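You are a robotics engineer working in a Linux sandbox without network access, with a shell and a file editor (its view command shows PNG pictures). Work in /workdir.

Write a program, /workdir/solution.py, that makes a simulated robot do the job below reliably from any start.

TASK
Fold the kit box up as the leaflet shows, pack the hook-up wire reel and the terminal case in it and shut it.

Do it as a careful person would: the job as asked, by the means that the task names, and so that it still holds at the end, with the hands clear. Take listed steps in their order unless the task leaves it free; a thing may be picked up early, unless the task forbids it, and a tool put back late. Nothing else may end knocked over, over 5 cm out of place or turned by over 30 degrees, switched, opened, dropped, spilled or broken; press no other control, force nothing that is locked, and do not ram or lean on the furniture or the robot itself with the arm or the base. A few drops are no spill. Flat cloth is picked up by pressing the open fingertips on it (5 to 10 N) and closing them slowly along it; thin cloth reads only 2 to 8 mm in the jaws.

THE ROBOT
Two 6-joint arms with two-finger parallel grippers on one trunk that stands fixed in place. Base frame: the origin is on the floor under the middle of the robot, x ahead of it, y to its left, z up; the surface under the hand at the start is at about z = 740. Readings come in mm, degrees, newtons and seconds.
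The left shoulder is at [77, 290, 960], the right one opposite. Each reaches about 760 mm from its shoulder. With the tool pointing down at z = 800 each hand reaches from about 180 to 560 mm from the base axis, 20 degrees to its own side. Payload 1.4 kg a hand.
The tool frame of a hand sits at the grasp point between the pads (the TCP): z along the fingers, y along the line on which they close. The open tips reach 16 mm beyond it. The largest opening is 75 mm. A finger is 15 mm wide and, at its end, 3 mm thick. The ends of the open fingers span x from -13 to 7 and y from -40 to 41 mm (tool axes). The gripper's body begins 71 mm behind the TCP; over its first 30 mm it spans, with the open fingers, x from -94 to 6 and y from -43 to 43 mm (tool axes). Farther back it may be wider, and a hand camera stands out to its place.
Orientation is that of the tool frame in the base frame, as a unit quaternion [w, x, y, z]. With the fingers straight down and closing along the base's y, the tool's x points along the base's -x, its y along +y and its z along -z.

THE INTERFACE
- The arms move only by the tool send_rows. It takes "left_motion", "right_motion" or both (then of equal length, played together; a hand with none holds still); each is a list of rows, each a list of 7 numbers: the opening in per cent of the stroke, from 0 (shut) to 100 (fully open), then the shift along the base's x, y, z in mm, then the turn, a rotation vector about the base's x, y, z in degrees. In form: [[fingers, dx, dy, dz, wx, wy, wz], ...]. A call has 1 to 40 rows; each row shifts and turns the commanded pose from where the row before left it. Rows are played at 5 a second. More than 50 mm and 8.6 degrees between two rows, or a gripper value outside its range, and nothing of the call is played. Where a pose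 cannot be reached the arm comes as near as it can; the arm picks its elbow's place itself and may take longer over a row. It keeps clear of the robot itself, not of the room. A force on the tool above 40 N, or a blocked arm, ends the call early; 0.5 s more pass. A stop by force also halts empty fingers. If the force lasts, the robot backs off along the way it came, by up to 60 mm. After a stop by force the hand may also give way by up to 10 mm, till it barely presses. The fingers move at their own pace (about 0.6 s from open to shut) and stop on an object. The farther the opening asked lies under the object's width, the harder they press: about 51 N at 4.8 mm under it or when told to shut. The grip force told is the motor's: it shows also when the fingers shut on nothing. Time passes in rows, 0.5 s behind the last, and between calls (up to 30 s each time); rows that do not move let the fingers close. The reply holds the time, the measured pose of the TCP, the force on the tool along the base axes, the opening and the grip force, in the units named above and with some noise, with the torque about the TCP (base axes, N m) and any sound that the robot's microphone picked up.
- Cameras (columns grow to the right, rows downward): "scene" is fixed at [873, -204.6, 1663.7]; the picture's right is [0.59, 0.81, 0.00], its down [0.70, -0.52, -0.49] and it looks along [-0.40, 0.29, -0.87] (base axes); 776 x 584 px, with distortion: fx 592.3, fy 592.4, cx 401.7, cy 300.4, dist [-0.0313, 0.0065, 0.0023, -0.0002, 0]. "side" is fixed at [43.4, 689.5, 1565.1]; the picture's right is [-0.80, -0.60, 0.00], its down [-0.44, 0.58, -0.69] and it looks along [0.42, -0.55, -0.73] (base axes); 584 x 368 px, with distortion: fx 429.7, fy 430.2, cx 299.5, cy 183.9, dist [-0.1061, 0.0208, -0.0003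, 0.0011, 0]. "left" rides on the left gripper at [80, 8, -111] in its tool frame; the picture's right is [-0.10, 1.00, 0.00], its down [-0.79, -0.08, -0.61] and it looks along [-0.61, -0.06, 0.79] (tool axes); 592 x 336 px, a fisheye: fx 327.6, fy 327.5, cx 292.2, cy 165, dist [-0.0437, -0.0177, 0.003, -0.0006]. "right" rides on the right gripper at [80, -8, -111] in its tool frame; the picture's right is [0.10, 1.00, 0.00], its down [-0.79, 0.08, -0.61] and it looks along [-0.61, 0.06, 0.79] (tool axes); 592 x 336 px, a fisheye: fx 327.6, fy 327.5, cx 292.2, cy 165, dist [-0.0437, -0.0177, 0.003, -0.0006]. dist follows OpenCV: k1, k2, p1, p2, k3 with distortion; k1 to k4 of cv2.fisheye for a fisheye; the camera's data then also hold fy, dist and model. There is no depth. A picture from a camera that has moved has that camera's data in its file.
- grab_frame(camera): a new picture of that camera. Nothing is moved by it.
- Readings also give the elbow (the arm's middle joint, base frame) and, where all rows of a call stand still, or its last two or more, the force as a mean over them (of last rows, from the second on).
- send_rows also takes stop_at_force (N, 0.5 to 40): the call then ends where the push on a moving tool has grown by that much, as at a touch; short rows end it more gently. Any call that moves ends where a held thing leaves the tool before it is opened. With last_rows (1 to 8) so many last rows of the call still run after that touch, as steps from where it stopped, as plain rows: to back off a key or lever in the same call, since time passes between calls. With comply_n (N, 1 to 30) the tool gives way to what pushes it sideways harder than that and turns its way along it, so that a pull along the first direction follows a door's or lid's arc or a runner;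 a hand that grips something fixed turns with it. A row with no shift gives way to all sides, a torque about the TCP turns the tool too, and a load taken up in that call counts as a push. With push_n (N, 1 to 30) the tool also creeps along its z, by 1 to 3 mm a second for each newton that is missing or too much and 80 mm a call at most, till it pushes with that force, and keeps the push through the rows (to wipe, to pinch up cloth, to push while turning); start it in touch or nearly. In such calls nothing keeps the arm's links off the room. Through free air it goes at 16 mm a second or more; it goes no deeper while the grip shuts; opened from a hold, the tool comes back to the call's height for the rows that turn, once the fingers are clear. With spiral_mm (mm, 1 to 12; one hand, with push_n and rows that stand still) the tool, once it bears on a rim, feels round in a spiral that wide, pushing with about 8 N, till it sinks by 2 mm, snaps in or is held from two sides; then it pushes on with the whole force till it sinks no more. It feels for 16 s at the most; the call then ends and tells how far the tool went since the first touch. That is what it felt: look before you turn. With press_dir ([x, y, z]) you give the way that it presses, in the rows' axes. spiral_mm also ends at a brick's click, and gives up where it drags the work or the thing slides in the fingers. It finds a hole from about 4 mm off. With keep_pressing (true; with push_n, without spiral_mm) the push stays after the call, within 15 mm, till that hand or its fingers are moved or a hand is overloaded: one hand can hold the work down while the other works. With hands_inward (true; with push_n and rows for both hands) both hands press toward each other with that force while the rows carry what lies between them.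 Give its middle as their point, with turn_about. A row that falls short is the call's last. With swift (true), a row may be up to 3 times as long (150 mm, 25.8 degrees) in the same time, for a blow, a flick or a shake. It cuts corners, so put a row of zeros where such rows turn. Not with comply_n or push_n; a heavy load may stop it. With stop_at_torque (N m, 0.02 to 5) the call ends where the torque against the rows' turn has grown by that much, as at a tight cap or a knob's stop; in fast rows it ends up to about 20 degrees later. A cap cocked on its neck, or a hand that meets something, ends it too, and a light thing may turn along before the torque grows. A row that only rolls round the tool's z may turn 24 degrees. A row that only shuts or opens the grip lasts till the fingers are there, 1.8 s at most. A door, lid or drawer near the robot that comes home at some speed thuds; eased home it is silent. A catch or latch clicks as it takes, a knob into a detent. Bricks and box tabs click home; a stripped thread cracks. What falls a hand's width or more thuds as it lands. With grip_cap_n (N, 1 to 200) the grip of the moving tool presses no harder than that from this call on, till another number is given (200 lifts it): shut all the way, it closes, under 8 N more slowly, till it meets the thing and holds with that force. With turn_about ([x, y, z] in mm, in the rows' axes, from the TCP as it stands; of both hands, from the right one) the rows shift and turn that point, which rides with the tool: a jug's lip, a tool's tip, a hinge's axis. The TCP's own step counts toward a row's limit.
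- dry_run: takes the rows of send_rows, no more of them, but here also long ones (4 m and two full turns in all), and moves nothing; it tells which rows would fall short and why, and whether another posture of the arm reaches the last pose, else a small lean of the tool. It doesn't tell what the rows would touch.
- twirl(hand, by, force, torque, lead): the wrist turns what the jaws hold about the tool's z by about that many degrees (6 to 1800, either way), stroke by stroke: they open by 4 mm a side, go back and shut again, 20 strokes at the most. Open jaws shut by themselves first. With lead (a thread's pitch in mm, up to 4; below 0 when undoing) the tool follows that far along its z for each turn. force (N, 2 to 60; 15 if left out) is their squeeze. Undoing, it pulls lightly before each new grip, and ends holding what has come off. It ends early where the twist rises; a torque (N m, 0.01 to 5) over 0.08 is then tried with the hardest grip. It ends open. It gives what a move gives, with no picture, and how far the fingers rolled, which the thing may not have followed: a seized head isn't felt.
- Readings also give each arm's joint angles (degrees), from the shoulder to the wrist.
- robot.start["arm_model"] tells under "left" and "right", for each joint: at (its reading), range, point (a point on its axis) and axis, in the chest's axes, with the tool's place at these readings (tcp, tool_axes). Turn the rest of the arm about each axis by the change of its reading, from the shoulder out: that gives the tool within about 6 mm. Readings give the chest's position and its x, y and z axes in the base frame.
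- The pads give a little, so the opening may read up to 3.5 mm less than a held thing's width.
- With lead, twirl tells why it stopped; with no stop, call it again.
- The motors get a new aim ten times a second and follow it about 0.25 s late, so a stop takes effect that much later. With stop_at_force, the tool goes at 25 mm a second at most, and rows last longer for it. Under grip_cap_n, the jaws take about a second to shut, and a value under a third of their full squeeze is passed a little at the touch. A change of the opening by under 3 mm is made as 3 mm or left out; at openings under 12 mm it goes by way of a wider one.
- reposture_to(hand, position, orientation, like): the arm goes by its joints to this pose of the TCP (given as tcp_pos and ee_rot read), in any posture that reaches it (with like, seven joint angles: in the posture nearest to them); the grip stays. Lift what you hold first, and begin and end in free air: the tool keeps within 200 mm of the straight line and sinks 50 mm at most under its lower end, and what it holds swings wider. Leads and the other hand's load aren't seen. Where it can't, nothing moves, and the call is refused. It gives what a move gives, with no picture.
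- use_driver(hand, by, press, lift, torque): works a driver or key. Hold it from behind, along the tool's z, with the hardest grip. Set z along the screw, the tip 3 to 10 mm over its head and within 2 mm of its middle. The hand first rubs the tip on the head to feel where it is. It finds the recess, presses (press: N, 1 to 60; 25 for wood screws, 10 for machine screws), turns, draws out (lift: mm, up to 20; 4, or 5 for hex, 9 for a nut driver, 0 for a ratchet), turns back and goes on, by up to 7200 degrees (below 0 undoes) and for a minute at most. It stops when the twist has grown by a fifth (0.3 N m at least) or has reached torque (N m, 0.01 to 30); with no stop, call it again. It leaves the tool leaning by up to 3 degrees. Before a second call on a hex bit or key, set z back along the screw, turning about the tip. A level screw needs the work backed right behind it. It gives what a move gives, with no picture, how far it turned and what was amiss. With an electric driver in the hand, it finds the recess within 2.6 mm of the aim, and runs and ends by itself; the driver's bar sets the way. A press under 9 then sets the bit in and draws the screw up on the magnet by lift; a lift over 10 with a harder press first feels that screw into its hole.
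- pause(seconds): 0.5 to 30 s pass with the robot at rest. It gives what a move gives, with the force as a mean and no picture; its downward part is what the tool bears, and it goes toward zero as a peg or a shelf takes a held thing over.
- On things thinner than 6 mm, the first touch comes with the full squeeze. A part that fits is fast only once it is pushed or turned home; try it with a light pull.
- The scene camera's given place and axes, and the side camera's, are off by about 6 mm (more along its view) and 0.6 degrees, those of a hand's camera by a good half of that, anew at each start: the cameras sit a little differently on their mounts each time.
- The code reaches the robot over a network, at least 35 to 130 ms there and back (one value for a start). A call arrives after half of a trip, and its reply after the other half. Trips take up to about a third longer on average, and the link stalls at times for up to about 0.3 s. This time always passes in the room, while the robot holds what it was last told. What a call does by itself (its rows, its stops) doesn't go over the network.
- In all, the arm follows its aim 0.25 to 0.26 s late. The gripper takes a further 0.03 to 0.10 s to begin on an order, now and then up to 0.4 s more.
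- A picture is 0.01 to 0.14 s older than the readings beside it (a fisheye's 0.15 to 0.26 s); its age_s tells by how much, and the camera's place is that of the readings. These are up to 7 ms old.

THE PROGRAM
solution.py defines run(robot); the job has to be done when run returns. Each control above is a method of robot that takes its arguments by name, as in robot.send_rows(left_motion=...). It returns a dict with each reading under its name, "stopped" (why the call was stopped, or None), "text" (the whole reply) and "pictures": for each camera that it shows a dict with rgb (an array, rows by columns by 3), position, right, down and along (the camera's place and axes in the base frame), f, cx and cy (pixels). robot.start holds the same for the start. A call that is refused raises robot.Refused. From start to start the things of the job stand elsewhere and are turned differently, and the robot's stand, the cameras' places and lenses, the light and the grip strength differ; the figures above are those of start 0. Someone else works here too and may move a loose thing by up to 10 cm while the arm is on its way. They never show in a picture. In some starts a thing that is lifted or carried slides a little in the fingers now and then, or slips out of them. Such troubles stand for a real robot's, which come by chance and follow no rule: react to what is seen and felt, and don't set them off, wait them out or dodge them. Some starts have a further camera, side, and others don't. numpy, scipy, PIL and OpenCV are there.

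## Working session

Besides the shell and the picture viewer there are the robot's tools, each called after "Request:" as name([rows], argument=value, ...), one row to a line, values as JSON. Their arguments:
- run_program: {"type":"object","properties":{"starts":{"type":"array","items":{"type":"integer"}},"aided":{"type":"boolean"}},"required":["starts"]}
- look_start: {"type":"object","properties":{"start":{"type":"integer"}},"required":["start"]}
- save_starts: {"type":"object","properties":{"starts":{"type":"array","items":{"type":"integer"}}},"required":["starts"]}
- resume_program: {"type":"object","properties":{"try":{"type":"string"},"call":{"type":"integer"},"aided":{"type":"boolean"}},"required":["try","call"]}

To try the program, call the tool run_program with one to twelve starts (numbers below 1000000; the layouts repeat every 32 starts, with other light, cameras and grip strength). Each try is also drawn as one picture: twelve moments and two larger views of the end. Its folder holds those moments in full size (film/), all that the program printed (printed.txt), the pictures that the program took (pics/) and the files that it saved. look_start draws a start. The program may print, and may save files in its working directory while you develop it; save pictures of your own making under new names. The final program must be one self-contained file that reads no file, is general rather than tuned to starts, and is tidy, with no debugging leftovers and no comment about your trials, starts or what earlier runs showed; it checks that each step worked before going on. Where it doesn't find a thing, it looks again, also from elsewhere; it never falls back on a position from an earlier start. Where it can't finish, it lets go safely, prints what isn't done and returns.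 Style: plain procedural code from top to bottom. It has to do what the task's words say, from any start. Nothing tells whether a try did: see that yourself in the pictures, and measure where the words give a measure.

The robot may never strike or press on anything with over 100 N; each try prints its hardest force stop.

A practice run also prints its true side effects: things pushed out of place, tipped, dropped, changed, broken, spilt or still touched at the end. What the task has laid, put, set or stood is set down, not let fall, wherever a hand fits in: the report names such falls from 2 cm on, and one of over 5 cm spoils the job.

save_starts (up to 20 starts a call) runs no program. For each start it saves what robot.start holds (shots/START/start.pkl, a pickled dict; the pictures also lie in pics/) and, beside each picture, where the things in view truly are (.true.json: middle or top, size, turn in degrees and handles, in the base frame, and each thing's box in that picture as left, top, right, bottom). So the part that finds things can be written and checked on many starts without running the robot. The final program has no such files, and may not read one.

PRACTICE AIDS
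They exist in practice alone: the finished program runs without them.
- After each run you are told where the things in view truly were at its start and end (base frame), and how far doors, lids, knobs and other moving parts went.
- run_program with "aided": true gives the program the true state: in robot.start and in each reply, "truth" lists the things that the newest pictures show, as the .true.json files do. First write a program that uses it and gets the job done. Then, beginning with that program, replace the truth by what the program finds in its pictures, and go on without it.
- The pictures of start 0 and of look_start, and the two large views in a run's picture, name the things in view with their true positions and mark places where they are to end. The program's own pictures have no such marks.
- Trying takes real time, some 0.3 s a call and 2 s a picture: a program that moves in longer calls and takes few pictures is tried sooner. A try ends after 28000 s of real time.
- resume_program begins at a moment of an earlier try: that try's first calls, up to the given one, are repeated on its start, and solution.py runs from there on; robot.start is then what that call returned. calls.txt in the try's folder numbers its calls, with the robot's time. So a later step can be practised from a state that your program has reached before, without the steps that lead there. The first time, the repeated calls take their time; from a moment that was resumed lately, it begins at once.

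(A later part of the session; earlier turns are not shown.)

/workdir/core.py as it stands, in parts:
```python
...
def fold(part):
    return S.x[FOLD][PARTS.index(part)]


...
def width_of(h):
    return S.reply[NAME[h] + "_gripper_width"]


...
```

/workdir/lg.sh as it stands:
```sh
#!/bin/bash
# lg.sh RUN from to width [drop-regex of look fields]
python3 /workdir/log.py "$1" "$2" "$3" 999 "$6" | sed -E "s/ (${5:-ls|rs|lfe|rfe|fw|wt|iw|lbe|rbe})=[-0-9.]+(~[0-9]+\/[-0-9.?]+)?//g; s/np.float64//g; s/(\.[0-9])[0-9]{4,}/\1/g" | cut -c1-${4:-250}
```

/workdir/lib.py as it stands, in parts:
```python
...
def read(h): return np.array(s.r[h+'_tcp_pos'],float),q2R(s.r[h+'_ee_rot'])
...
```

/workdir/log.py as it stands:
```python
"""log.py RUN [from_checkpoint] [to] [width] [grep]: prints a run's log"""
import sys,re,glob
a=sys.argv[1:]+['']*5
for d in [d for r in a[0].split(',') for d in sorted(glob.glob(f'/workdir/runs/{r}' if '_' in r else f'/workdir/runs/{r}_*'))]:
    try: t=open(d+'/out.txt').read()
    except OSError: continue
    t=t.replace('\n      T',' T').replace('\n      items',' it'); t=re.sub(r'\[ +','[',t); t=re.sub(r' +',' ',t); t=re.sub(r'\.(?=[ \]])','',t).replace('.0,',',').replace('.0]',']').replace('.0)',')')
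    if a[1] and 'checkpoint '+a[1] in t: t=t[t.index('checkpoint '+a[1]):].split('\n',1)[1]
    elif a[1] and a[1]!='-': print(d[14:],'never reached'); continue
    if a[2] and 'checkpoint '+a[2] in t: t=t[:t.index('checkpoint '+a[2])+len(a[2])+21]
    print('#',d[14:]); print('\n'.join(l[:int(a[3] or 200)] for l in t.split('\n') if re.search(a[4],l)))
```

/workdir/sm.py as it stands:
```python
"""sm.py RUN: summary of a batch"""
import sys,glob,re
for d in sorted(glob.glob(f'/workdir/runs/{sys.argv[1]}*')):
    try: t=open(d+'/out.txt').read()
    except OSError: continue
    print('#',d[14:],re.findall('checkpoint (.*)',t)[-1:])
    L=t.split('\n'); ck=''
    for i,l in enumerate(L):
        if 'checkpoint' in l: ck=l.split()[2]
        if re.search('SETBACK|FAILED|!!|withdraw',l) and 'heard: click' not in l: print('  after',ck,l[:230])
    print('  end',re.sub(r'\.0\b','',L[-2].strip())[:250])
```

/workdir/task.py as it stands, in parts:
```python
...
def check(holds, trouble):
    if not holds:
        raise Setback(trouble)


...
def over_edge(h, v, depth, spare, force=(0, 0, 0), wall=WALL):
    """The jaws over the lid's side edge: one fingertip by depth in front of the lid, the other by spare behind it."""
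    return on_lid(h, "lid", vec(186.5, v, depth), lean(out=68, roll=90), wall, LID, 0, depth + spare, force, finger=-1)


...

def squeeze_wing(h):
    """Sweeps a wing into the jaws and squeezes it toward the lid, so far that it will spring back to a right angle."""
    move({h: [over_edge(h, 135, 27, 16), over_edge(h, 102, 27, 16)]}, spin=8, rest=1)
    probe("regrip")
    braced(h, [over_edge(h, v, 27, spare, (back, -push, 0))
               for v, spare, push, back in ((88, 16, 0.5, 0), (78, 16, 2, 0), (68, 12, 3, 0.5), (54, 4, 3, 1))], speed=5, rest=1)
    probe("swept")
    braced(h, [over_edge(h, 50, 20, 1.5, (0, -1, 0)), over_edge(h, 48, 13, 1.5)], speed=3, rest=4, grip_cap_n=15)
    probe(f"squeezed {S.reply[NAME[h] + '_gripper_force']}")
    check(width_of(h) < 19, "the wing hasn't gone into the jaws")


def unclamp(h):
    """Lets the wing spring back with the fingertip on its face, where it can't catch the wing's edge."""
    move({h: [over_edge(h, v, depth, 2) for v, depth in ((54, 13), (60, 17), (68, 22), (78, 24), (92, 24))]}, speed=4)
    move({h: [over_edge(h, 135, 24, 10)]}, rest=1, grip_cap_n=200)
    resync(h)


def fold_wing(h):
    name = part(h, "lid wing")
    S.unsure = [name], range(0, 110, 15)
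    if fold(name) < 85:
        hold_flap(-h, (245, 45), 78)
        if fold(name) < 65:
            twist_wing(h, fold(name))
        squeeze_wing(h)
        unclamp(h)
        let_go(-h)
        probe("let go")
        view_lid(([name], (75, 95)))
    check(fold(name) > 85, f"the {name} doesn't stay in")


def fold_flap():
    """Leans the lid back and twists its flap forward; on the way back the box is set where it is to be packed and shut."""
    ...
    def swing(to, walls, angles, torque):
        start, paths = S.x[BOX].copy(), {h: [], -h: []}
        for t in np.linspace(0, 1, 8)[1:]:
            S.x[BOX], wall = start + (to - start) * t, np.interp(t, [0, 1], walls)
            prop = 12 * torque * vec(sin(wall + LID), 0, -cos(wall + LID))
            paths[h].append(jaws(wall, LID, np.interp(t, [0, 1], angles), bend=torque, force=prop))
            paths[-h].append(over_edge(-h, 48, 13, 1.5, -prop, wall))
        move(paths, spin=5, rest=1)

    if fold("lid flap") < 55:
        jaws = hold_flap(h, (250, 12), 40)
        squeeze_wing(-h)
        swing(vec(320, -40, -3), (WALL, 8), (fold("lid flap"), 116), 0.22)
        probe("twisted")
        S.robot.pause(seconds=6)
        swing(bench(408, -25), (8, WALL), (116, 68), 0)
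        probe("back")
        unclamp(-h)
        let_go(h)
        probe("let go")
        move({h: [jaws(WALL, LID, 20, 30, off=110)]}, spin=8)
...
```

```bash
cd /workdir; ./lg.sh 064 "" finish 215 | grep -vE "pinched|regrip|reel|case"
```

```text
# 064_start5
resumed ('063_start5', 'crease_lid')
[283] twisted l: tip[67.4 60.7 120 ] lag[-1.1 -1.6 0.9] F[-0.2 1 -0.1] w2.0 r: tip[86.1 -45 166.1] lag[2.3 0 -1.9] F[1.5 0.7 -0.3] w2.0 T bw=45.9 llw=124.5 l=49.9 box=(373, -19, 742, 0, 1)
[290] swept l: tip[76.6 54.6 110.6] lag[-1.8 0.6 2 ] F[1.3 2 0.6] w31.0 r: tip[83.4 -44 166.9] lag[-0.4 1 -1 ] F[2.3 -3 -0.2] w2.0 T bw=46.8 llw=133.9 lf=-1.1 box=(373, -17, 742, 0, 0)
[292] !! ['stopped in row 8 (left hand): the held thing left the tool; the commanded pose is now the measured one']
[293] !! ['stopped in row 5 (left hand): the held thing left the tool; the commanded pose is now the measured one']
[294] squeezed 3.2 l: tip[83.6 50.9 107.2] lag[-0.5 2.9 -2 ] F[-1.4 2.5 1.5] w13.9 r: tip[84.5 -47.3 165.5] lag[0.7 -2.3 -2.5] F[-1.6 -1.7 -1 ] w2.6 T bw=43.9 llw=154.6 l=51.1 lf=0.1 box=(369, -22, 742, 0, 1)
[299] let go l: tip[83.7 135.7 106.3] lag[0.8 0.7 -2.8] F[-0.9 -0.1 0.2] w34.0 T bw=45.5 llw=89.0 l=48.1 box=(370, -18, 741, 0, 0)
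[303] look r 193/296 off0.00 box [371.2 -15.7 -0.7] err [1.2 2.3 -0.7] bw=46~1/45.5 l=47~1/48.1 llw=82~2/89.0
[304] look l 138/258 off0.00 box [370.2 -16.8 -0.3] err [0.2 1.2 -0.3] bw=44~1/45.5 l=49~1/48.1 llw=82~1/89.0
[304] SETBACK the left lid wing doesn't stay in ['fold_wing:757', 'check:37'] T 
[309] look r 193/295 off0.00 box [370.8 -16.3 -0.6] err [0.8 1.7 -0.6] bw=44~1/45.5 l=49~1/48.1 llw=81~1/89.0
[310] look l 139/260 off0.00 box [370.1 -17.3 -0.3] err [0.1 0.7 -0.3] bw=44~1/45.5 l=49~1/48.1 llw=82~1/89.0
[318] swept l: tip[77.4 51.2 111.2] lag[-1 -2.8 2.7] F[0.1 1.5 -0.5] w30.7 r: tip[80.2 -42.2 166.3] lag[-3.5 2.8 -1.7] F[0.4 -2.5 -0.2] w2.0 T bw=48.5 llw=148.0 lf=-1.6 box=(371, -12, 742, 1, 0)
[320] squeezed 2.1 l: tip[81.8 46.9 109.9] lag[-2.3 -1.1 0.7] F[-1.8 0.4 0.2] w14.5 r: tip[83.4 -43.6 165.8] lag[-0.4 1.4 -2.2] F[1.5 0.1 -2 ] w2.6 T bw=46.7 llw=162.1 lf=0.8 box=(370, -12, 742, 0, 0)
[324] let go l: tip[82.7 136.8 107.8] lag[-0.2 1.8 -1.3] F[-1.1 -0.9 0.4] w34.3 T llw=93.1 l=48.1 box=(369, -12, 741, 0, 0)
[327] look r 197/298 off0.00 box [370.2 -10.7 -0.3] err [1.2 1.3 -0.3] bw=46~1/46.1 l=48~1/48.1 llw=88~1/93.1
[328] look l 143/257 off0.00 box [369.3 -11.2 0.1] err [0.3 0.8 0.1] bw=44~1/46.1 l=49~1/48.1 llw=88~1/93.1
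== checkpoint fold_wingL call 328 t=629.1 cpu=10
[338] twisted l: tip[86.2 45.3 166.7] lag[2.5 0.3 -1.3] F[1.1 -0.8 -0.8] w2.0 r: tip[68 -59.2 116 ] lag[-0.5 3.1 -3.1] F[-0.9 -0.9 -0.5] w2.6 T l=49.7 rlw=124.2 box=(374, -13, 743, 0, 1)
[345] swept l: tip[82.2 44 167.1] lag[-1.5 -1 -0.9] F[0.7 1.9 -1 ] w2.0 r: tip[77.7 -52.7 108.8] lag[-0.8 1.3 0.2] F[0 -2 -1] w32.0 T bw=48.2 l=49.6 lf=-2.0 rlw=136.7 box=(375, -14, 742, 0, 0)
[347] !! ['stopped in row 8 (right hand): the held thing left the tool; the commanded pose is now the measured one']
[348] squeezed 2.7 l: tip[84.4 45.3 165.6] lag[0.7 0.3 -2.3] F[-1.7 0.6 -0.1] w2.6 r: tip[83.9 -49.4 108.2] lag[-0.3 -1.4 -1 ] F[-0.2 -0.3 -0.4] w13.9 T bw=45.9 lf=0.4 rlw=157.8 box=(371, -13, 742, 0, 0)
[353] let go r: tip[82.4 -135.9 106 ] lag[-0.5 -0.9 -3 ] F[-1.2 0.3 0.2] w34.0 T l=48.0 rlw=89.4 box=(371, -13, 741, 0, 0)
[357] look l 133/256 off0.00 box [370.4 -12.3 -0.2] err [-0.6 0.7 -0.2] bw=46~1/45.8 l=49~1/48.0 llw=88~1/93.1 rlw=91~1/89.4
[358] look r 145/266 off0.00 box [370.5 -12.4 -0.6] err [-0.5 0.6 -0.6] bw=45~1/45.8 l=49~1/48.0 llw=88~1/93.1 rlw=90~1/89.4
== checkpoint fold_wingR call 358 t=690.5 cpu=12
[366] swept l: tip[80.5 6.9 172.2] lag[-2.7 -5.1 -0.7] F[0.7 2 -0.5] w2.6 r: tip[76.7 -50.2 109.9] lag[-1.7 3.8 1.3] F[-0.4 -0.9 -0.3] w31.4 T bw=47.8 l=48.1 lf=-1.8 rlw=143.5 box=(373, -23, 744, 0, 2)
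[368] squeezed 2.0 l: tip[83.5 8.5 172.7] lag[0.3 -3.5 -0.3] F[1.3 -1.1 -0.9] w2.6 r: tip[81.3 -47.2 109.2] lag[-2.9 0.8 -0 ] F[-2.4 -0.4 0.7] w12.9 T l=45.5 lf=1.2 rlw=165.1 box=(369, -22, 743, 0, 2)
[370] twisted l: tip[178.8 13.2 121.5] lag[4.6 1.2 11.6] F[-1 1.6 3 ] w2.6 r: tip[149.2 -46.3 70.8] lag[-2.5 1.7 1 ] F[-0.8 0.7 -1.3] w13.2 T bw=34.0 l=39.5 lf=116.2 rlw=164.0 box=(328, -46, 767, -3, 20)
[373] back l: tip[74.1 11.8 169.6] lag[1.5 -0.2 5.6] F[1.4 -0.1 0.3] w2.6 r: tip[81.3 -47.8 104.5] lag[-2.9 0.2 -4.7] F[1.4 -0.4 -1.2] w12.9 T bw=45.1 l=47.2 lf=71.1 box=(399, -26, 745, 0, 2)
[377] let go l: tip[29 50.8 175.5] lag[0.6 0.3 -1.2] F[0.9 -0.9 -1.4] w29.7 r: tip[82.3 -137.1 108.1] lag[-0.6 -2.1 -0.9] F[-2.5 0.5 0.7] w33.7 T lf=68.2 rlw=98.4 box=(402, -24, 741, 0, 0)
[381] look l 128/205 off0.00 box [402.1 -22.4 -0.1] err [0.1 1.6 -0.1] bw=42~1/45.5 l=50~1/47.4 llw=88~1/93.0 rlw=91~1/98.4 lf=66~6/68.2
[382] look r 138/217 off0.00 box [402.2 -22.8 -0.3] err [0.2 1.2 -0.3] bw=42~1/45.5 l=51~1/47.4 llw=88~1/93.0 rlw=91~1/98.4 lf=66~6/68.2
== checkpoint fold_flap call 382 t=741.0 cpu=13 it [([298, -288, 749], -19, 0), ([318, 271, 749], 9, 0)]
[397] packed [-1.4 -25.7]
[412] packed [-3.1 28.3]
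[414] look l 132/210 off0.00 box [401.3 -21.8 -0.1] err [-0.7 1.2 -0.1] bw=40~1/43.2 l=50~1/46.8 llw=88~1/93.0 rlw=92~1/98.4 lf=66~6/67.7
[415] look r 146/214 off0.00 box [401.9 -22 -0.1] err [-0.1 1 -0.1] bw=40~1/43.2 l=50~1/46.8 llw=88~1/93.0 rlw=92~1/98.4 lf=66~6/67.7
[418] (72, (49.9), 2, 0, 40) l: tip[-70.4 -10.3 28.7] lag[0.1 -0.3 -1.3] F[-3.5 1.7 2.1] w0.0 r: tip[73.1 -9.7 60.4] lag[-2.1 0.8 -1.7] F[3.3 -0.6 -0.3] w53.1 T bw=80.1 box=(403, -23, 741, -1, 0)
[420] (88, (51.9), 3, 0, 46) l: tip[-70.2 -9.8 28.5] lag[0.3 0.2 -1.5] F[-2.9 -0.2 0.8] w0.0 r: tip[55.7 -11.1 61.6] lag[0.4 -0.6 -1.3] F[5.1 -0.2 -1.7] w59.4 T bw=90.5 l=52.5 box=(404, -24, 742, -2, 0)
[422] (87, 56, 2, 0.9, 54) l: tip[-70 -10.1 28.6] lag[0.5 -0.1 -1.4] F[-3.5 1.6 0.7] w0.0 r: tip[52 -11.5 61.6] lag[0 -1 -2.7] F[3.3 0.2 -1.6] w66.7 T l=56.4 box=(404, -25, 742, -2, 0)
[424] (85, 66, 0.5, 1.2, 56) l: tip[-69.7 -10.3 28.6] lag[0.8 -0.3 -1.4] F[-2.3 1.5 0.1] w0.0 r: tip[49.5 -10.7 58.9] lag[-0.7 -0.2 -2.9] F[1.8 0.7 0.2] w66.7 T l=64.4 box=(404, -25, 741, -2, 0)
[428] look l 48/90 off0.02 box [401.7 -19.9 -1.6] err [-2.3 5.1 0.4] bw=89~1/89.6 l=66~1/65.5 llw=88~1/93.0 rlw=92~1/98.3 lf=66~1/67.7
[429] look r 30/52 off0.00 box [402.1 -22.2 -1.9] err [-1.9 2.8 0.1] bw=88~1/89.6 l=67~1/65.5 llw=88~1/93.0 rlw=92~1/98.3 lf=65~1/67.7
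[431] ((74.8), (66.8), 2) l: tip[-62.5 10.3 83.4] lag[0.5 2.3 -2.5] F[-2.2 1.4 1.2] w0.0 r: tip[50.8 -11.6 56.7] lag[-3.6 -1.1 -2.3] F[2.3 -2.1 -0.7] w58.7 T bw=86.6 l=69.6 lf=81.3 box=(400, -24, 741, -2, 0)
[433] (90, (69.0), 3.8) l: tip[-55.8 8.2 78.2] lag[3.5 0.2 1.7] F[-4.2 1.9 0.4] w0.0 r: tip[50.5 -11.3 56.1] lag[-3.4 -0.8 -2.3] F[4.2 -1.6 0 ] w58.7 T bw=85.1 l=73.8 lf=101.1 box=(399, -24, 741, -3, 0)
[435] (104, (69.0), 5.3) l: tip[-48.3 8.8 77.1] lag[5.5 0.8 3.4] F[-6 2.2 1.6] w0.0 r: tip[50.5 -11.5 55.9] lag[-3.4 -1 -2.4] F[5 -2.5 0.5] w58.7 T lf=123.8 box=(399, -23, 741, -3, 0)
[437] (104, (76.0), 5.3) l: tip[-51.2 9.1 59.8] lag[4.6 1.1 1.3] F[-3.2 1.1 1.4] w0.0 r: tip[47.3 -10.7 52 ] lag[-5.2 -0.2 -3.8] F[5.6 -0.8 2.4] w58.7 T bw=86.2 l=81.5 lf=126.9 rlw=97.5
[439] off l: tip[-83.4 6.8 62.1] lag[-1 -1.2 0.5] F[0.5 -1.6 -0.4] w0.0 r: tip[45 -13.9 46.6] lag[-4.9 -3.4 -7.2] F[0.7 0.4 1.7] w58.7 T bw=87.1 l=88.9 lf=89.9 box=(398, -22, 741, -4, 0)
[441] pressed l: tip[-83.5 6.8 62.1] lag[-1.1 -1.2 0.5] F[1.5 -1.1 -1.2] w0.0 r: tip[43.2 -14.6 43.2] lag[-4.2 -4.1 -6.8] F[-0.5 -0.7 4.9] w58.7 T bw=88.8 l=94.3 lf=85.6 box=(398, -23, 741, -4, 0)
[447] look l 143/162 off0.00 box [395.3 -19.4 -3.9] err [-2.7 2.6 0.1] bw=90~1/? l=94~1/95.2 llw=90~3/92.7 rlw=90~3/97.5 lf=90~5/84.4
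[448] look r 165/195 off0.00 box [395.9 -20.4 -4.2] err [-2.1 1.6 -0.2] bw=89~1/87.8 l=95~1/95.2 llw=90~3/92.7 rlw=90~3/97.5 lf=90~5/84.4
== checkpoint shut_lid call 448 t=837.9 cpu=19
[449] end T l=95.2 lf=84.4 box=(398, -22, 741, -4, 0)
== checkpoint finish call 450 
```

```bash
cd /workdir; python3 - <<'E'
s=open('task.py').read()
s=s.replace("def squeeze_wing(h):","def squeeze_wing(h, depth):")
s=s.replace("over_edge(h, 48, 13, 1.5)], speed=3","over_edge(h, 48, depth, 1.5)], speed=3")
s=s.replace("check(width_of(h) < 19, \"the wing","check(width_of(h) < 21, \"the wing")
s=s.replace("        squeeze_wing(h)\n","        squeeze_wing(h, 11.5)\n").replace("        squeeze_wing(-h)\n","        squeeze_wing(-h, 15)\n")
s=s.replace("over_edge(-h, 48, 13, 1.5, -prop, wall)","over_edge(-h, 48, 15, 1.5, -prop, wall)")
s=s.replace("    if fold(name) < 85:\n        hold_flap","    if fold(name) < 81:\n        hold_flap").replace('check(fold(name) > 85, f"the {name} doesn\'t stay in")\n\n\ndef fold_flap','check(fold(name) > 81, f"the {name} doesn\'t stay in")\n\n\ndef fold_flap')
s=s.replace("((54, 13), (60, 17),","((54, 14), (60, 17),")
open('task.py','w').write(s)
E
grep -n "81" task.py | grep fold
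```

```text
390:    check(fold(name) > 81, f"the {name} doesn't stay up")
748:    if fold(name) < 81:
757:    check(fold(name) > 81, f"the {name} doesn't stay in")
```

Request:
run_program(starts=[33,34,35,36,38,39], aided=true)

```text
start 33: the program ran to its end; ended at 842 s after 461 calls; force stops 0; side effects: none; picture: runs/065_start33/film.png
truly, at the start (base frame, mm): kit box middle [411.0, -123.0, 741.0], turned -124.0 degrees; hook-up wire reel middle [291.0, -289.0, 749.0], turned -92.0 degrees; kit box inside top [413.0, -124.0, 743.0], turned -124.0 degrees; terminal case middle [315.0, 158.0, 749.0], turned -100.0 degrees; kit box right side middle [353.0, -211.0, 741.0], turned to -0.0 degrees (shut 90.0, open 0.0); kit box right front ear middle [276.0, -160.0, 741.0], turned to -0.0 degrees (shut 90.0, open 0.0); kit box right back ear middle [428.0, -260.0, 741.0], turned to 0.0 degrees (shut 90.0, open 0.0); kit box front wall middle [335.0, -73.0, 741.0], turned to -0.0 degrees (shut 90.0, open 0.0); kit box wall top middle [313.0, -57.0, 741.0], turned to -0.0 degrees (shut 90.0, open 0.0); kit box back wall middle [487.0, -173.0, 741.0], turned to -0.0 degrees (shut 90.0, open 0.0); kit box inner wall middle [290.0, -43.0, 741.0], turned to 0.0 degrees (shut 90.0, open 0.0); kit box right lid wing middle [508.0, -301.0, 741.0], turned to 0.0 degrees (shut 90.0, open 0.0); kit box left front ear middle [392.0, 16.0, 741.0], turned to -0.0 degrees (shut 90.0, open 0.0); kit box lid middle [558.0, -220.0, 741.0], turned to -0.0 degrees (shut 90.0, open 0.0); kit box left side middle [469.0, -35.0, 741.0], turned to -0.0 degrees (shut 90.0, open 0.0); kit box left back ear middle [545.0, -85.0, 741.0], turned to 0.0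 degrees (shut 90.0, open 0.0)
truly, at the end (base frame, mm): kit box middle [392.0, -24.0, 741.0], turned -95.0 degrees; hook-up wire reel middle [388.0, -52.0, 752.0], turned -63.0 degrees; kit box inside top [394.0, -24.0, 743.0], turned -95.0 degrees; terminal case middle [393.0, 6.0, 752.0], turned -95.0 degrees; kit box right side middle [385.0, -105.0, 766.0], turned to 89.7 degrees (shut 90.0, open 0.0); kit box right lid wing middle [391.0, -100.0, 769.0], turned to 95.1 degrees (shut 90.0, open 0.0); kit box right front ear middle [325.0, -71.0, 766.0], turned to 89.6 degrees (shut 90.0, open 0.0); kit box leaflet middle [576.0, 331.0, 873.0], turned -72.0 degrees; kit box left front ear middle [333.0, 33.0, 765.0], turned to 89.6 degrees (shut 90.0, open 0.0); kit box left side middle [399.0, 57.0, 766.0], turned to 91.3 degrees (shut 90.0, open 0.0); kit box left lid wing middle [404.0, 52.0, 769.0], turned to 90.0 degrees (shut 90.0, open 0.0); kit box wall top middle [329.0, -19.0, 789.0], turned to 92.8 degrees (shut 90.0, open 0.0); kit box right back ear middle [451.0, -84.0, 766.0], turned to 89.4 degrees (shut 90.0, open 0.0); kit box front wall middle [326.0, -18.0, 766.0], turned to 89.4 degrees (shut 90.0, open 0.0); kit box inner wall middle [333.0, -19.0, 765.0], turned to 86.3 degrees (shut 90.0, open 0.0); kit box lid flap middle [337.0, -19.0, 764.0], turned to 84.6 degrees (shut 90.0, open 0.0)
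truly, parts that move: kit box right side turns from 90 (shut) to 0 (open) degrees: -0 at the start, -0 to 143.6 on the way, 89.7 at the end; kit box right front ear turns from 90 (shut) to 0 (open) degrees: -0 at the start, -20.7 to 151.7 on the way, 89.6 at the end; kit box right back ear turns from 90 (shut) to 0 (open) degrees: 0 at the start, -20.7 to 145.6 on the way, 89.4 at the end; kit box front wall turns from 90 (shut) to 0 (open) degrees: -0 at the start, -0 to 91 on the way, 89.4 at the end; kit box wall top turns from 90 (shut) to 0 (open) degrees: -0 at the start, -0 to 98.5 on the way, 92.8 at the end; kit box back wall turns from 90 (shut) to 0 (open) degrees: -0 at the start, -0.8 to 90.5 on the way, 87.6 at the end; kit box inner wall turns from 90 (shut) to 0 (open) degrees: 0 at the start, 0 to 106.3 on the way, 86.3 at the end; kit box right lid wing turns from 90 (shut) to 0 (open) degrees: 0 at the start, -3.1 to 165 on the way, 95.1 at the end

start 34: the program ran to its end; ended at 799 s after 433 calls; force stops 0; side effects: none; picture: runs/065_start34/film.png
truly, at the start (base frame, mm): kit box middle [427.0, -41.0, 741.0], turned -64.0 degrees; hook-up wire reel middle [312.0, -229.0, 749.0], turned -89.0 degrees; kit box inside top [428.0, -41.0, 743.0], turned -64.0 degrees; terminal case middle [331.0, 216.0, 749.0], turned -89.0 degrees; kit box inner wall middle [296.0, -104.0, 741.0], turned to 0.0 degrees (shut 90.0, open 0.0); kit box wall top middle [320.0, -92.0, 741.0], turned to -0.0 degrees (shut 90.0, open 0.0); kit box front wall middle [345.0, -81.0, 741.0], turned to -0.0 degrees (shut 90.0, open 0.0); kit box right front ear middle [389.0, -176.0, 741.0], turned to -0.0 degrees (shut 90.0, open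 0.0); kit box left side middle [381.0, 54.0, 741.0], turned to -0.0 degrees (shut 90.0, open 0.0); kit box left front ear middle [298.0, 14.0, 741.0], turned to -0.0 degrees (shut 90.0, open 0.0); kit box right side middle [472.0, -137.0, 741.0], turned to -0.0 degrees (shut 90.0, open 0.0); kit box left back ear middle [463.0, 93.0, 741.0], turned to 0.0 degrees (shut 90.0, open 0.0); kit box back wall middle [509.0, -2.0, 741.0], turned to -0.0 degrees (shut 90.0, open 0.0); kit box left lid wing middle [547.0, 121.0, 741.0], turned to 0.0 degrees (shut 90.0, open 0.0); kit box right back ear middle [554.0, -98.0, 741.0], turned to 0.0 degrees (shut 90.0, open 0.0); kit box lid middle [586.0, 35.0, 741.0], turned to -0.0 degrees (shut 90.0, open 0.0)
truly, at the end (base frame, mm): kit box middle [387.0, -10.0, 741.0], turned -94.0 degrees; hook-up wire reel middle [385.0, -37.0, 752.0], turned -72.0 degrees; kit box inside top [389.0, -10.0, 743.0], turned -94.0 degrees; terminal case middle [387.0, 20.0, 752.0], turned -94.0 degrees; kit box right side middle [381.0, -92.0, 766.0], turned to 89.6 degrees (shut 90.0, open 0.0); kit box right lid wing middle [386.0, -85.0, 770.0], turned to 96.0 degrees (shut 90.0, open 0.0); kit box right front ear middle [320.0, -58.0, 766.0], turned to 89.6 degrees (shut 90.0, open 0.0); kit box left side middle [393.0, 71.0, 766.0], turned to 90.9 degrees (shut 90.0, open 0.0); kit box left front ear middle [327.0, 46.0, 765.0], turned to 89.6 degrees (shut 90.0, open 0.0); kit box left lid wing middle [397.0, 66.0, 770.0], turned to 90.4 degrees (shut 90.0, open 0.0); kit box wall top middle [324.0, -6.0, 789.0], turned to 93.1 degrees (shut 90.0, open 0.0); kit box right back ear middle [446.0, -69.0, 766.0], turned to 89.4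 degrees (shut 90.0, open 0.0); kit box leaflet middle [589.0, 378.0, 873.0], turned -93.0 degrees; kit box front wall middle [320.0, -5.0, 766.0], turned to 89.4 degrees (shut 90.0, open 0.0); kit box lid flap middle [332.0, -6.0, 767.0], turned to 85.7 degrees (shut 90.0, open 0.0); kit box inner wall middle [327.0, -6.0, 765.0], turned to 86.0 degrees (shut 90.0, open 0.0)
truly, parts that move: kit box inner wall turns from 90 (shut) to 0 (open) degrees: 0 at the start, 0 to 107.3 on the way, 86 at the end; kit box wall top turns from 90 (shut) to 0 (open) degrees: -0 at the start, -0 to 98.5 on the way, 93.1 at the end; kit box front wall turns from 90 (shut) to 0 (open) degrees: -0 at the start, -0 to 91 on the way, 89.4 at the end; kit box right front ear turns from 90 (shut) to 0 (open) degrees: -0 at the start, -20 to 150.3 on the way, 89.6 at the end; kit box left side turns from 90 (shut) to 0 (open) degrees: -0 at the start, -0 to 142.9 on the way, 90.9 at the end; kit box left front ear turns from 90 (shut) to 0 (open) degrees: -0 at the start, -18.9 to 151.1 on the way, 89.6 at the end; kit box right side turns from 90 (shut) to 0 (open) degrees: -0 at the start, -0 to 143.3 on the way, 89.6 at the end; kit box left back ear turns from 90 (shut) to 0 (open) degrees: 0 at the start, -18.9 to 144.4 on the way, 89.5 at the end

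start 35: the program ran to its end; ended at 789 s after 428 calls; force stops 0; side effects: none; picture: runs/065_start35/film.png
truly, at the start (base frame, mm): kit box middle [396.0, 21.0, 741.0], turned -74.0 degrees; hook-up wire reel middle [307.0, -210.0, 749.0], turned -103.0 degrees; kit box inside top [397.0, 21.0, 743.0], turned -74.0 degrees; terminal case middle [303.0, 244.0, 749.0], turned -55.0 degrees; kit box right front ear middle [335.0, -106.0, 741.0], turned to -0.0 degrees (shut 90.0, open 0.0); kit box left side middle [367.0, 123.0, 741.0], turned to -0.0 degrees (shut 90.0, open 0.0); kit box left front ear middle [278.0, 98.0, 741.0], turned to -0.0 degrees (shut 90.0, open 0.0); kit box wall top middle [282.0, -11.0, 741.0], turned to -0.0 degrees (shut 90.0, open 0.0); kit box right side middle [424.0, -81.0, 741.0], turned to -0.0 degrees (shut 90.0, open 0.0); kit box left back ear middle [454.0, 147.0, 741.0], turned to 0.0 degrees (shut 90.0, open 0.0); kit box front wall middle [308.0, -3.0, 741.0], turned to -0.0 degrees (shut 90.0, open 0.0); kit box inner wall middle [256.0, -18.0, 741.0], turned to 0.0 degrees (shut 90.0, open 0.0); kit box back wall middle [483.0, 45.0, 741.0], turned to -0.0 degrees (shut 90.0, open 0.0); kit box left lid wing middle [543.0, 160.0, 741.0], turned to 0.0 degrees (shut 90.0, open 0.0); kit box right back ear middle [511.0, -57.0, 741.0], turned to 0.0 degrees (shut 90.0, open 0.0); kit box lid middle [566.0, 68.0, 741.0], turned to -0.0 degrees (shut 90.0, open 0.0)
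truly, at the end (base frame, mm): kit box middle [394.0, -19.0, 741.0], turned -96.0 degrees; hook-up wire reel middle [392.0, -46.0, 752.0], turned -93.0 degrees; kit box inside top [396.0, -20.0, 743.0], turned -96.0 degrees; terminal case middle [397.0, 10.0, 752.0], turned -96.0 degrees; kit box right side middle [386.0, -101.0, 766.0], turned to 89.8 degrees (shut 90.0, open 0.0); kit box right lid wing middle [392.0, -96.0, 768.0], turned to 91.5 degrees (shut 90.0, open 0.0); kit box right front ear middle [326.0, -65.0, 766.0], turned to 89.6 degrees (shut 90.0, open 0.0); kit box left front ear middle [336.0, 39.0, 765.0], turned to 89.6 degrees (shut 90.0, open 0.0); kit box left side middle [402.0, 62.0, 766.0], turned to 90.5 degrees (shut 90.0, open 0.0); kit box left lid wing middle [407.0, 57.0, 768.0], turned to 88.2 degrees (shut 90.0, open 0.0); kit box wall top middle [331.0, -13.0, 789.0], turned to 92.6 degrees (shut 90.0, open 0.0); kit box right back ear middle [452.0, -80.0, 766.0], turned to 89.4 degrees (shut 90.0, open 0.0); kit box front wall middle [328.0, -13.0, 766.0], turned to 89.4 degrees (shut 90.0, open 0.0); kit box inner wall middle [335.0, -13.0, 766.0], turned to 86.5 degrees (shut 90.0, open 0.0); kit box lid flap middle [339.0, -14.0, 764.0], turned to 84.3 degrees (shut 90.0, open 0.0); kit box lid middle [401.0, -20.0, 786.0], turned to 95.3 degrees (shut 90.0, open 0.0)
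truly, parts that move: kit box right front ear turns from 90 (shut) to 0 (open) degrees: -0 at the start, -15.2 to 150.8 on the way, 89.6 at the end; kit box left side turns from 90 (shut) to 0 (open) degrees: -0 at the start, -0 to 143.7 on the way, 90.5 at the end; kit box left front ear turns from 90 (shut) to 0 (open) degrees: -0 at the start, -21.1 to 147.7 on the way, 89.6 at the end; kit box wall top turns from 90 (shut) to 0 (open) degrees: -0 at the start, -0 to 97.4 on the way, 92.6 at the end; kit box right side turns from 90 (shut) to 0 (open) degrees: -0 at the start, -0 to 141.8 on the way, 89.8 at the end; kit box left back ear turns from 90 (shut) to 0 (open) degrees: 0 at the start, -21 to 144.4 on the way, 89.5 at the end; kit box front wall turns from 90 (shut) to 0 (open) degrees: -0 at the start, -0 to 91.1 on the way, 89.4 at the end; kit box inner wall turns from 90 (shut) to 0 (open) degrees: 0 at the start, 0 to 108 on the way, 86.5 at the end

start 36: the program ran to its end; ended at 341 s after 206 calls; force stops 0; side effects: none; picture: runs/065_start36/film.png
truly, at the start (base frame, mm): kit box middle [457.0, -38.0, 741.0], turned -107.0 degrees; hook-up wire reel middle [452.0, -239.0, 749.0], turned -101.0 degrees; kit box inside top [458.0, -38.0, 743.0], turned -107.0 degrees; terminal case middle [416.0, 273.0, 749.0], turned -70.0 degrees; kit box right front ear middle [337.0, -112.0, 741.0], turned to -0.0 degrees (shut 90.0, open 0.0); kit box right side middle [426.0, -139.0, 741.0], turned to -0.0 degrees (shut 90.0, open 0.0); kit box front wall middle [370.0, -11.0, 741.0], turned to -0.0 degrees (shut 90.0, open 0.0); kit box right back ear middle [512.0, -165.0, 741.0], turned to 0.0 degrees (shut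 90.0, open 0.0); kit box wall top middle [344.0, -3.0, 741.0], turned to -0.0 degrees (shut 90.0, open 0.0); kit box inner wall middle [318.0, 5.0, 741.0], turned to 0.0 degrees (shut 90.0, open 0.0); yellow patch lead middle [370.0, 708.0, 742.0]; kit box back wall middle [544.0, -65.0, 741.0], turned to -0.0 degrees (shut 90.0, open 0.0); yellow plug middle [477.0, 684.0, 746.0], turned -90.0 degrees; kit box right lid wing middle [600.0, -181.0, 741.0], turned to 0.0 degrees (shut 90.0, open 0.0); yellow plug middle [477.0, 732.0, 746.0], turned -90.0 degrees; kit box left front ear middle [399.0, 90.0, 741.0], turned to -0.0 degrees (shut 90.0, open 0.0)
truly, at the end (base frame, mm): kit box middle [333.0, -13.0, 741.0], turned -93.0 degrees; hook-up wire reel middle [289.0, -269.0, 749.0], turned -104.0 degrees; kit box inside top [335.0, -13.0, 743.0], turned -93.0 degrees; terminal case middle [290.0, 230.0, 749.0], turned -68.0 degrees; kit box right side middle [329.0, -96.0, 766.0], turned to 84.4 degrees (shut 90.0, open 0.0); kit box right front ear middle [236.0, -94.0, 765.0], turned to -5.7 degrees (shut 90.0, open 0.0); kit box right back ear middle [395.0, -73.0, 768.0], turned to 85.9 degrees (shut 90.0, open 0.0); kit box front wall middle [242.0, -8.0, 742.0], turned to 0.0 degrees (shut 90.0, open 0.0); kit box wall top middle [215.0, -6.0, 742.0], turned to -0.0 degrees (shut 90.0, open 0.0); kit box inner wall middle [188.0, -5.0, 742.0], turned to -0.0 degrees (shut 90.0, open 0.0); kit box back wall middle [424.0, -18.0, 742.0], turned to 0.1 degrees (shut 90.0, open 0.0); kit box left back ear middle [401.0, 40.0, 768.0], turned to 86.2 degrees (shut 90.0, open 0.0); kit box left side middle [338.0, 71.0, 766.0], turned to 84.9 degrees (shut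 90.0, open 0.0); kit box left front ear middle [246.0, 80.0, 765.0], turned to -7.4 degrees (shut 90.0, open 0.0); kit box right lid wing middle [507.0, -117.0, 742.0], turned to 0.0 degrees (shut 90.0, open 0.0); kit box lid middle [509.0, -22.0, 742.0], turned to -0.1 degrees (shut 90.0, open 0.0)
truly, parts that move: kit box right front ear turns from 90 (shut) to 0 (open) degrees: -0 at the start, -18.2 to 0.1 on the way, -5.7 at the end; kit box right side turns from 90 (shut) to 0 (open) degrees: -0 at the start, -0 to 142.7 on the way, 84.4 at the end; kit box front wall turns from 90 (shut) to 0 (open) degrees: -0 at the start, -0 to 0.1 on the way, 0 at the end; kit box right back ear turns from 90 (shut) to 0 (open) degrees: 0 at the start, -18.2 to 146.1 on the way, 85.9 at the end; kit box wall top turns from 90 (shut) to 0 (open) degrees: -0 at the start, -0 to -0 on the way, -0 at the end; kit box inner wall turns from 90 (shut) to 0 (open) degrees: 0 at the start, 0 to 0 on the way, -0 at the end; kit box back wall turns from 90 (shut) to 0 (open) degrees: -0 at the start, -0 to 0.1 on the way, 0.1 at the end; kit box right lid wing turns from 90 (shut) to 0 (open) degrees: 0 at the start, 0 to 0 on the way, 0 at the end

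start 38: the program ran to its end; ended at 865 s after 463 calls; force stops 0; side effects: none; picture: runs/065_start38/film.png
truly, at the start (base frame, mm): kit box middle [322.0, -133.0, 741.0], turned -95.0 degrees; hook-up wire reel middle [344.0, -319.0, 749.0], turned -84.0 degrees; kit box inside top [324.0, -133.0, 743.0], turned -95.0 degrees; terminal case middle [335.0, 183.0, 749.0], turned -63.0 degrees; kit box left front ear middle [240.0, -19.0, 741.0], turned to -0.0 degrees (shut 90.0, open 0.0); kit box left side middle [332.0, -27.0, 741.0], turned to -0.0 degrees (shut 90.0, open 0.0); kit box right side middle [313.0, -238.0, 741.0], turned to -0.0 degrees (shut 90.0, open 0.0); kit box right back ear middle [403.0, -246.0, 741.0], turned to 0.0 degrees (shut 90.0, open 0.0); kit box left back ear middle [421.0, -36.0, 741.0], turned to 0.0 degrees (shut 90.0, open 0.0); kit box right front ear middle [221.0, -230.0, 741.0], turned to -0.0 degrees (shut 90.0, open 0.0); kit box front wall middle [232.0, -125.0, 741.0], turned to -0.0 degrees (shut 90.0, open 0.0); kit box wall top middle [205.0, -122.0, 741.0], turned to -0.0 degrees (shut 90.0, open 0.0); kit box inner wall middle [178.0, -120.0, 741.0], turned to 0.0 degrees (shut 90.0, open 0.0); kit box right lid wing middle [492.0, -243.0, 741.0], turned to 0.0 degrees (shut 90.0, open 0.0); kit box back wall middle [413.0, -141.0, 741.0], turned to -0.0 degrees (shut 90.0, open 0.0); kit box left lid wing middle [509.0, -54.0, 741.0], turned to 0.0 degrees (shut 90.0, open 0.0)
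truly, at the end (base frame, mm): kit box middle [404.0, -14.0, 741.0], turned -93.0 degrees; hook-up wire reel middle [401.0, -44.0, 752.0], turned -45.0 degrees; kit box inside top [406.0, -15.0, 743.0], turned -93.0 degrees; terminal case middle [407.0, 15.0, 752.0], turned -93.0 degrees; kit box right side middle [400.0, -96.0, 766.0], turned to 89.6 degrees (shut 90.0, open 0.0); kit box right lid wing middle [405.0, -90.0, 770.0], turned to 95.2 degrees (shut 90.0, open 0.0); kit box left side middle [409.0, 67.0, 766.0], turned to 90.4 degrees (shut 90.0, open 0.0); kit box left front ear middle [344.0, 41.0, 765.0], turned to 89.6 degrees (shut 90.0, open 0.0); kit box left lid wing middle [413.0, 61.0, 770.0], turned to 92.6 degrees (shut 90.0, open 0.0); kit box wall top middle [341.0, -11.0, 790.0], turned to 80.6 degrees (shut 90.0, open 0.0); kit box right back ear middle [464.0, -73.0, 766.0], turned to 89.4 degrees (shut 90.0, open 0.0); kit box front wall middle [337.0, -11.0, 766.0], turned to 89.5 degrees (shut 90.0, open 0.0); kit box inner wall middle [344.0, -11.0, 767.0], turned to 98.4 degrees (shut 90.0, open 0.0); kit box lid flap middle [349.0, -11.0, 767.0], turned to 85.6 degrees (shut 90.0, open 0.0); kit box lid middle [411.0, -15.0, 788.0], turned to 94.1 degrees (shut 90.0, open 0.0); yellow plug middle [377.0, 584.0, 746.0], turned -90.0 degrees
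truly, parts that move: kit box left front ear turns from 90 (shut) to 0 (open) degrees: -0 at the start, -15 to 150.4 on the way, 89.6 at the end; kit box left side turns from 90 (shut) to 0 (open) degrees: -0 at the start, -0 to 141.7 on the way, 90.4 at the end; kit box right side turns from 90 (shut) to 0 (open) degrees: -0 at the start, -0 to 142.8 on the way, 89.6 at the end; kit box right back ear turns from 90 (shut) to 0 (open) degrees: 0 at the start, -18.5 to 149 on the way, 89.4 at the end; kit box left back ear turns from 90 (shut) to 0 (open) degrees: 0 at the start, -15 to 145.8 on the way, 89.4 at the end; kit box right front ear turns from 90 (shut) to 0 (open) degrees: -0 at the start, -18.5 to 150 on the way, 89.6 at the end; kit box front wall turns from 90 (shut) to 0 (open) degrees: -0 at the start, -0 to 91.2 on the way, 89.5 at the end; kit box wall top turns from 90 (shut) to 0 (open) degrees: -0 at the start, -0 to 97.4 on the way, 80.6 at the end

start 39: the program ran to its end; ended at 831 s after 463 calls; force stops 0; side effects: none; picture: runs/065_start39/film.png
truly, at the start (base frame, mm): kit box middle [488.0, -53.0, 741.0], turned -115.0 degrees; hook-up wire reel middle [367.0, -246.0, 749.0], turned -107.0 degrees; kit box inside top [490.0, -54.0, 743.0], turned -115.0 degrees; terminal case middle [396.0, 218.0, 749.0], turned -96.0 degrees; kit box inner wall middle [356.0, 8.0, 741.0], turned to 0.0 degrees (shut 90.0, open 0.0); kit box right front ear middle [360.0, -110.0, 741.0], turned to -0.0 degrees (shut 90.0, open 0.0); kit box left front ear middle [448.0, 81.0, 741.0], turned to -0.0 degrees (shut 90.0, open 0.0); kit box wall top middle [381.0, -4.0, 741.0], turned to -0.0 degrees (shut 90.0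, open 0.0); kit box front wall middle [406.0, -15.0, 741.0], turned to -0.0 degrees (shut 90.0, open 0.0); kit box right side middle [444.0, -149.0, 741.0], turned to -0.0 degrees (shut 90.0, open 0.0); kit box left side middle [532.0, 43.0, 741.0], turned to -0.0 degrees (shut 90.0, open 0.0); kit box right back ear middle [526.0, -187.0, 741.0], turned to 0.0 degrees (shut 90.0, open 0.0); kit box back wall middle [571.0, -91.0, 741.0], turned to -0.0 degrees (shut 90.0, open 0.0); kit box left back ear middle [614.0, 5.0, 741.0], turned to 0.0 degrees (shut 90.0, open 0.0); kit box right lid wing middle [611.0, -214.0, 741.0], turned to 0.0 degrees (shut 90.0, open 0.0); kit box lid middle [648.0, -127.0, 741.0], turned to -0.0 degrees (shut 90.0, open 0.0)
truly, at the end (base frame, mm): kit box middle [397.0, -6.0, 741.0], turned -95.0 degrees; hook-up wire reel middle [393.0, -38.0, 752.0], turned -86.0 degrees; kit box inside top [399.0, -7.0, 743.0], turned -95.0 degrees; terminal case middle [398.0, 20.0, 752.0], turned -96.0 degrees; kit box right side middle [390.0, -88.0, 766.0], turned to 89.7 degrees (shut 90.0, open 0.0); kit box right lid wing middle [395.0, -83.0, 768.0], turned to 92.7 degrees (shut 90.0, open 0.0); kit box right front ear middle [329.0, -53.0, 766.0], turned to 89.6 degrees (shut 90.0, open 0.0); kit box left front ear middle [338.0, 51.0, 765.0], turned to 89.6 degrees (shut 90.0, open 0.0); kit box left side middle [404.0, 74.0, 766.0], turned to 91.3 degrees (shut 90.0, open 0.0); kit box left lid wing middle [409.0, 69.0, 768.0], turned to 91.3 degrees (shut 90.0, open 0.0); kit box wall top middle [334.0, -1.0, 790.0], turned to 80.5 degrees (shut 90.0, open 0.0); kit box right back ear middle [455.0, -66.0, 766.0], turned to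 89.7 degrees (shut 90.0, open 0.0); kit box inner wall middle [337.0, -1.0, 767.0], turned to 98.6 degrees (shut 90.0, open 0.0); kit box front wall middle [330.0, -1.0, 766.0], turned to 89.5 degrees (shut 90.0, open 0.0); kit box lid flap middle [342.0, -2.0, 763.0], turned to 84.3 degrees (shut 90.0, open 0.0); kit box lid middle [404.0, -7.0, 786.0], turned to 95.4 degrees (shut 90.0, open 0.0)
truly, parts that move: kit box inner wall turns from 90 (shut) to 0 (open) degrees: 0 at the start, 0 to 107.4 on the way, 98.6 at the end; kit box right front ear turns from 90 (shut) to 0 (open) degrees: -0 at the start, -17.1 to 150.8 on the way, 89.6 at the end; kit box left front ear turns from 90 (shut) to 0 (open) degrees: -0 at the start, -16.1 to 151.6 on the way, 89.6 at the end; kit box wall top turns from 90 (shut) to 0 (open) degrees: -0 at the start, -0 to 97.2 on the way, 80.5 at the end; kit box front wall turns from 90 (shut) to 0 (open) degrees: -0 at the start, -0 to 91.5 on the way, 89.5 at the end; kit box right side turns from 90 (shut) to 0 (open) degrees: -0 at the start, -0 to 142.3 on the way, 89.7 at the end; kit box left side turns from 90 (shut) to 0 (open) degrees: -0 at the start, -0 to 142 on the way, 91.3 at the end; kit box right back ear turns from 90 (shut) to 0 (open) degrees: 0 at the start, -17 to 147.7 on the way, 89.7 at the end
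```

```bash
cd /workdir; python3 sm.py 065 | grep -v "left the tool"
```

```text
# 065_start33 ['finish call 460 t=841.2 cpu=38']
  end T fw=89.4 iw=86.3 lfe=89.6 llw=90 ls=91.3 lf=84.6 rbe=89.4 rfe=89.6 rlw=95.1 rs=89.7 wt=92.8 box=(392, -24, 741, -5, 0)
# 065_start34 ['finish call 432 t=799.1 cpu=34']
  end T fw=89.4 iw=86 lfe=89.6 llw=90.4 ls=90.9 lf=85.7 rbe=89.4 rfe=89.6 rlw=96 rs=89.6 wt=93.1 box=(387, -10, 741, -4, 0)
# 065_start35 ['finish call 427 t=789.0 cpu=32']
  end T fw=89.4 iw=86.5 lfe=89.6 llw=88.2 ls=90.5 l=95.3 lf=84.3 rbe=89.4 rfe=89.6 rlw=91.5 rs=89.8 wt=92.6 box=(394, -19, 741, -6, 0)
# 065_start36 ['fold_earLb call 179 t=310.0 cpu=23']
  after fold_earLb [183] !! ["right hand out of reach, approached as far as the arm can: row 5 (row 5: the arm would meet the robot's body; short by 6.0 mm and 0.0 degrees)"]
  after fold_earLb [183] SETBACK a pose is out of reach ['shift_tray:452', 'move:345']
  after fold_earLb [185] !! ["right hand out of reach, approached as far as the arm can: row 1 (row 1: the arm would meet the robot's body; short by 8.0 mm and 1.0 degrees)"]
  after fold_earLb [185] SETBACK a pose is out of reach ['withdraw:54', 'move:345']
  after fold_earLb [203] !! ["right hand out of reach, approached as far as the arm can: row 6 (row 6: the arm would meet the robot's body; short by 3.0 mm and 0.0 degrees)"]
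  after fold_earLb [203] SETBACK a pose is out of reach ['shift_tray:452', 'move:345']
  after fold_earLb FAILED GiveUp('it went wrong too often') ['attempt:896']
  after fold_earLb [205] !! ["right hand out of reach, approached as far as the arm can: row 1 (row 1: the arm would meet the robot's body; short by 7.0 mm and 1.0 degrees)"]
  after fold_earLb withdraw failed a pose is out of reach
  end T lbe=86.2 lfe=-7.4 ls=84.9 rbe=85.9 rfe=-5.7 rs=84.4 box=(333, -13, 741, -3, 0)
# 065_start38 ['finish call 462 t=864.3 cpu=39']
  after fold_wingL [346] SETBACK the wing hasn't gone into the jaws ['fold_wing:752', 'squeeze_wing:735', 'check:37']
  end T fw=89.5 iw=98.4 lfe=89.6 llw=92.6 ls=90.4 l=94.1 lf=85.6 rbe=89.4 rlw=95.2 rs=89.6 wt=80.6 box=(404, -14, 741, -3, 0)
# 065_start39 ['finish call 462 t=830.8 cpu=37']
  end T fw=89.5 iw=98.6 lfe=89.6 llw=91.3 ls=91.3 l=95.4 lf=84.3 rbe=89.7 rfe=89.6 rlw=92.7 rs=89.7 wt=80.5 box=(397, -6, 741, -5, 0)
```

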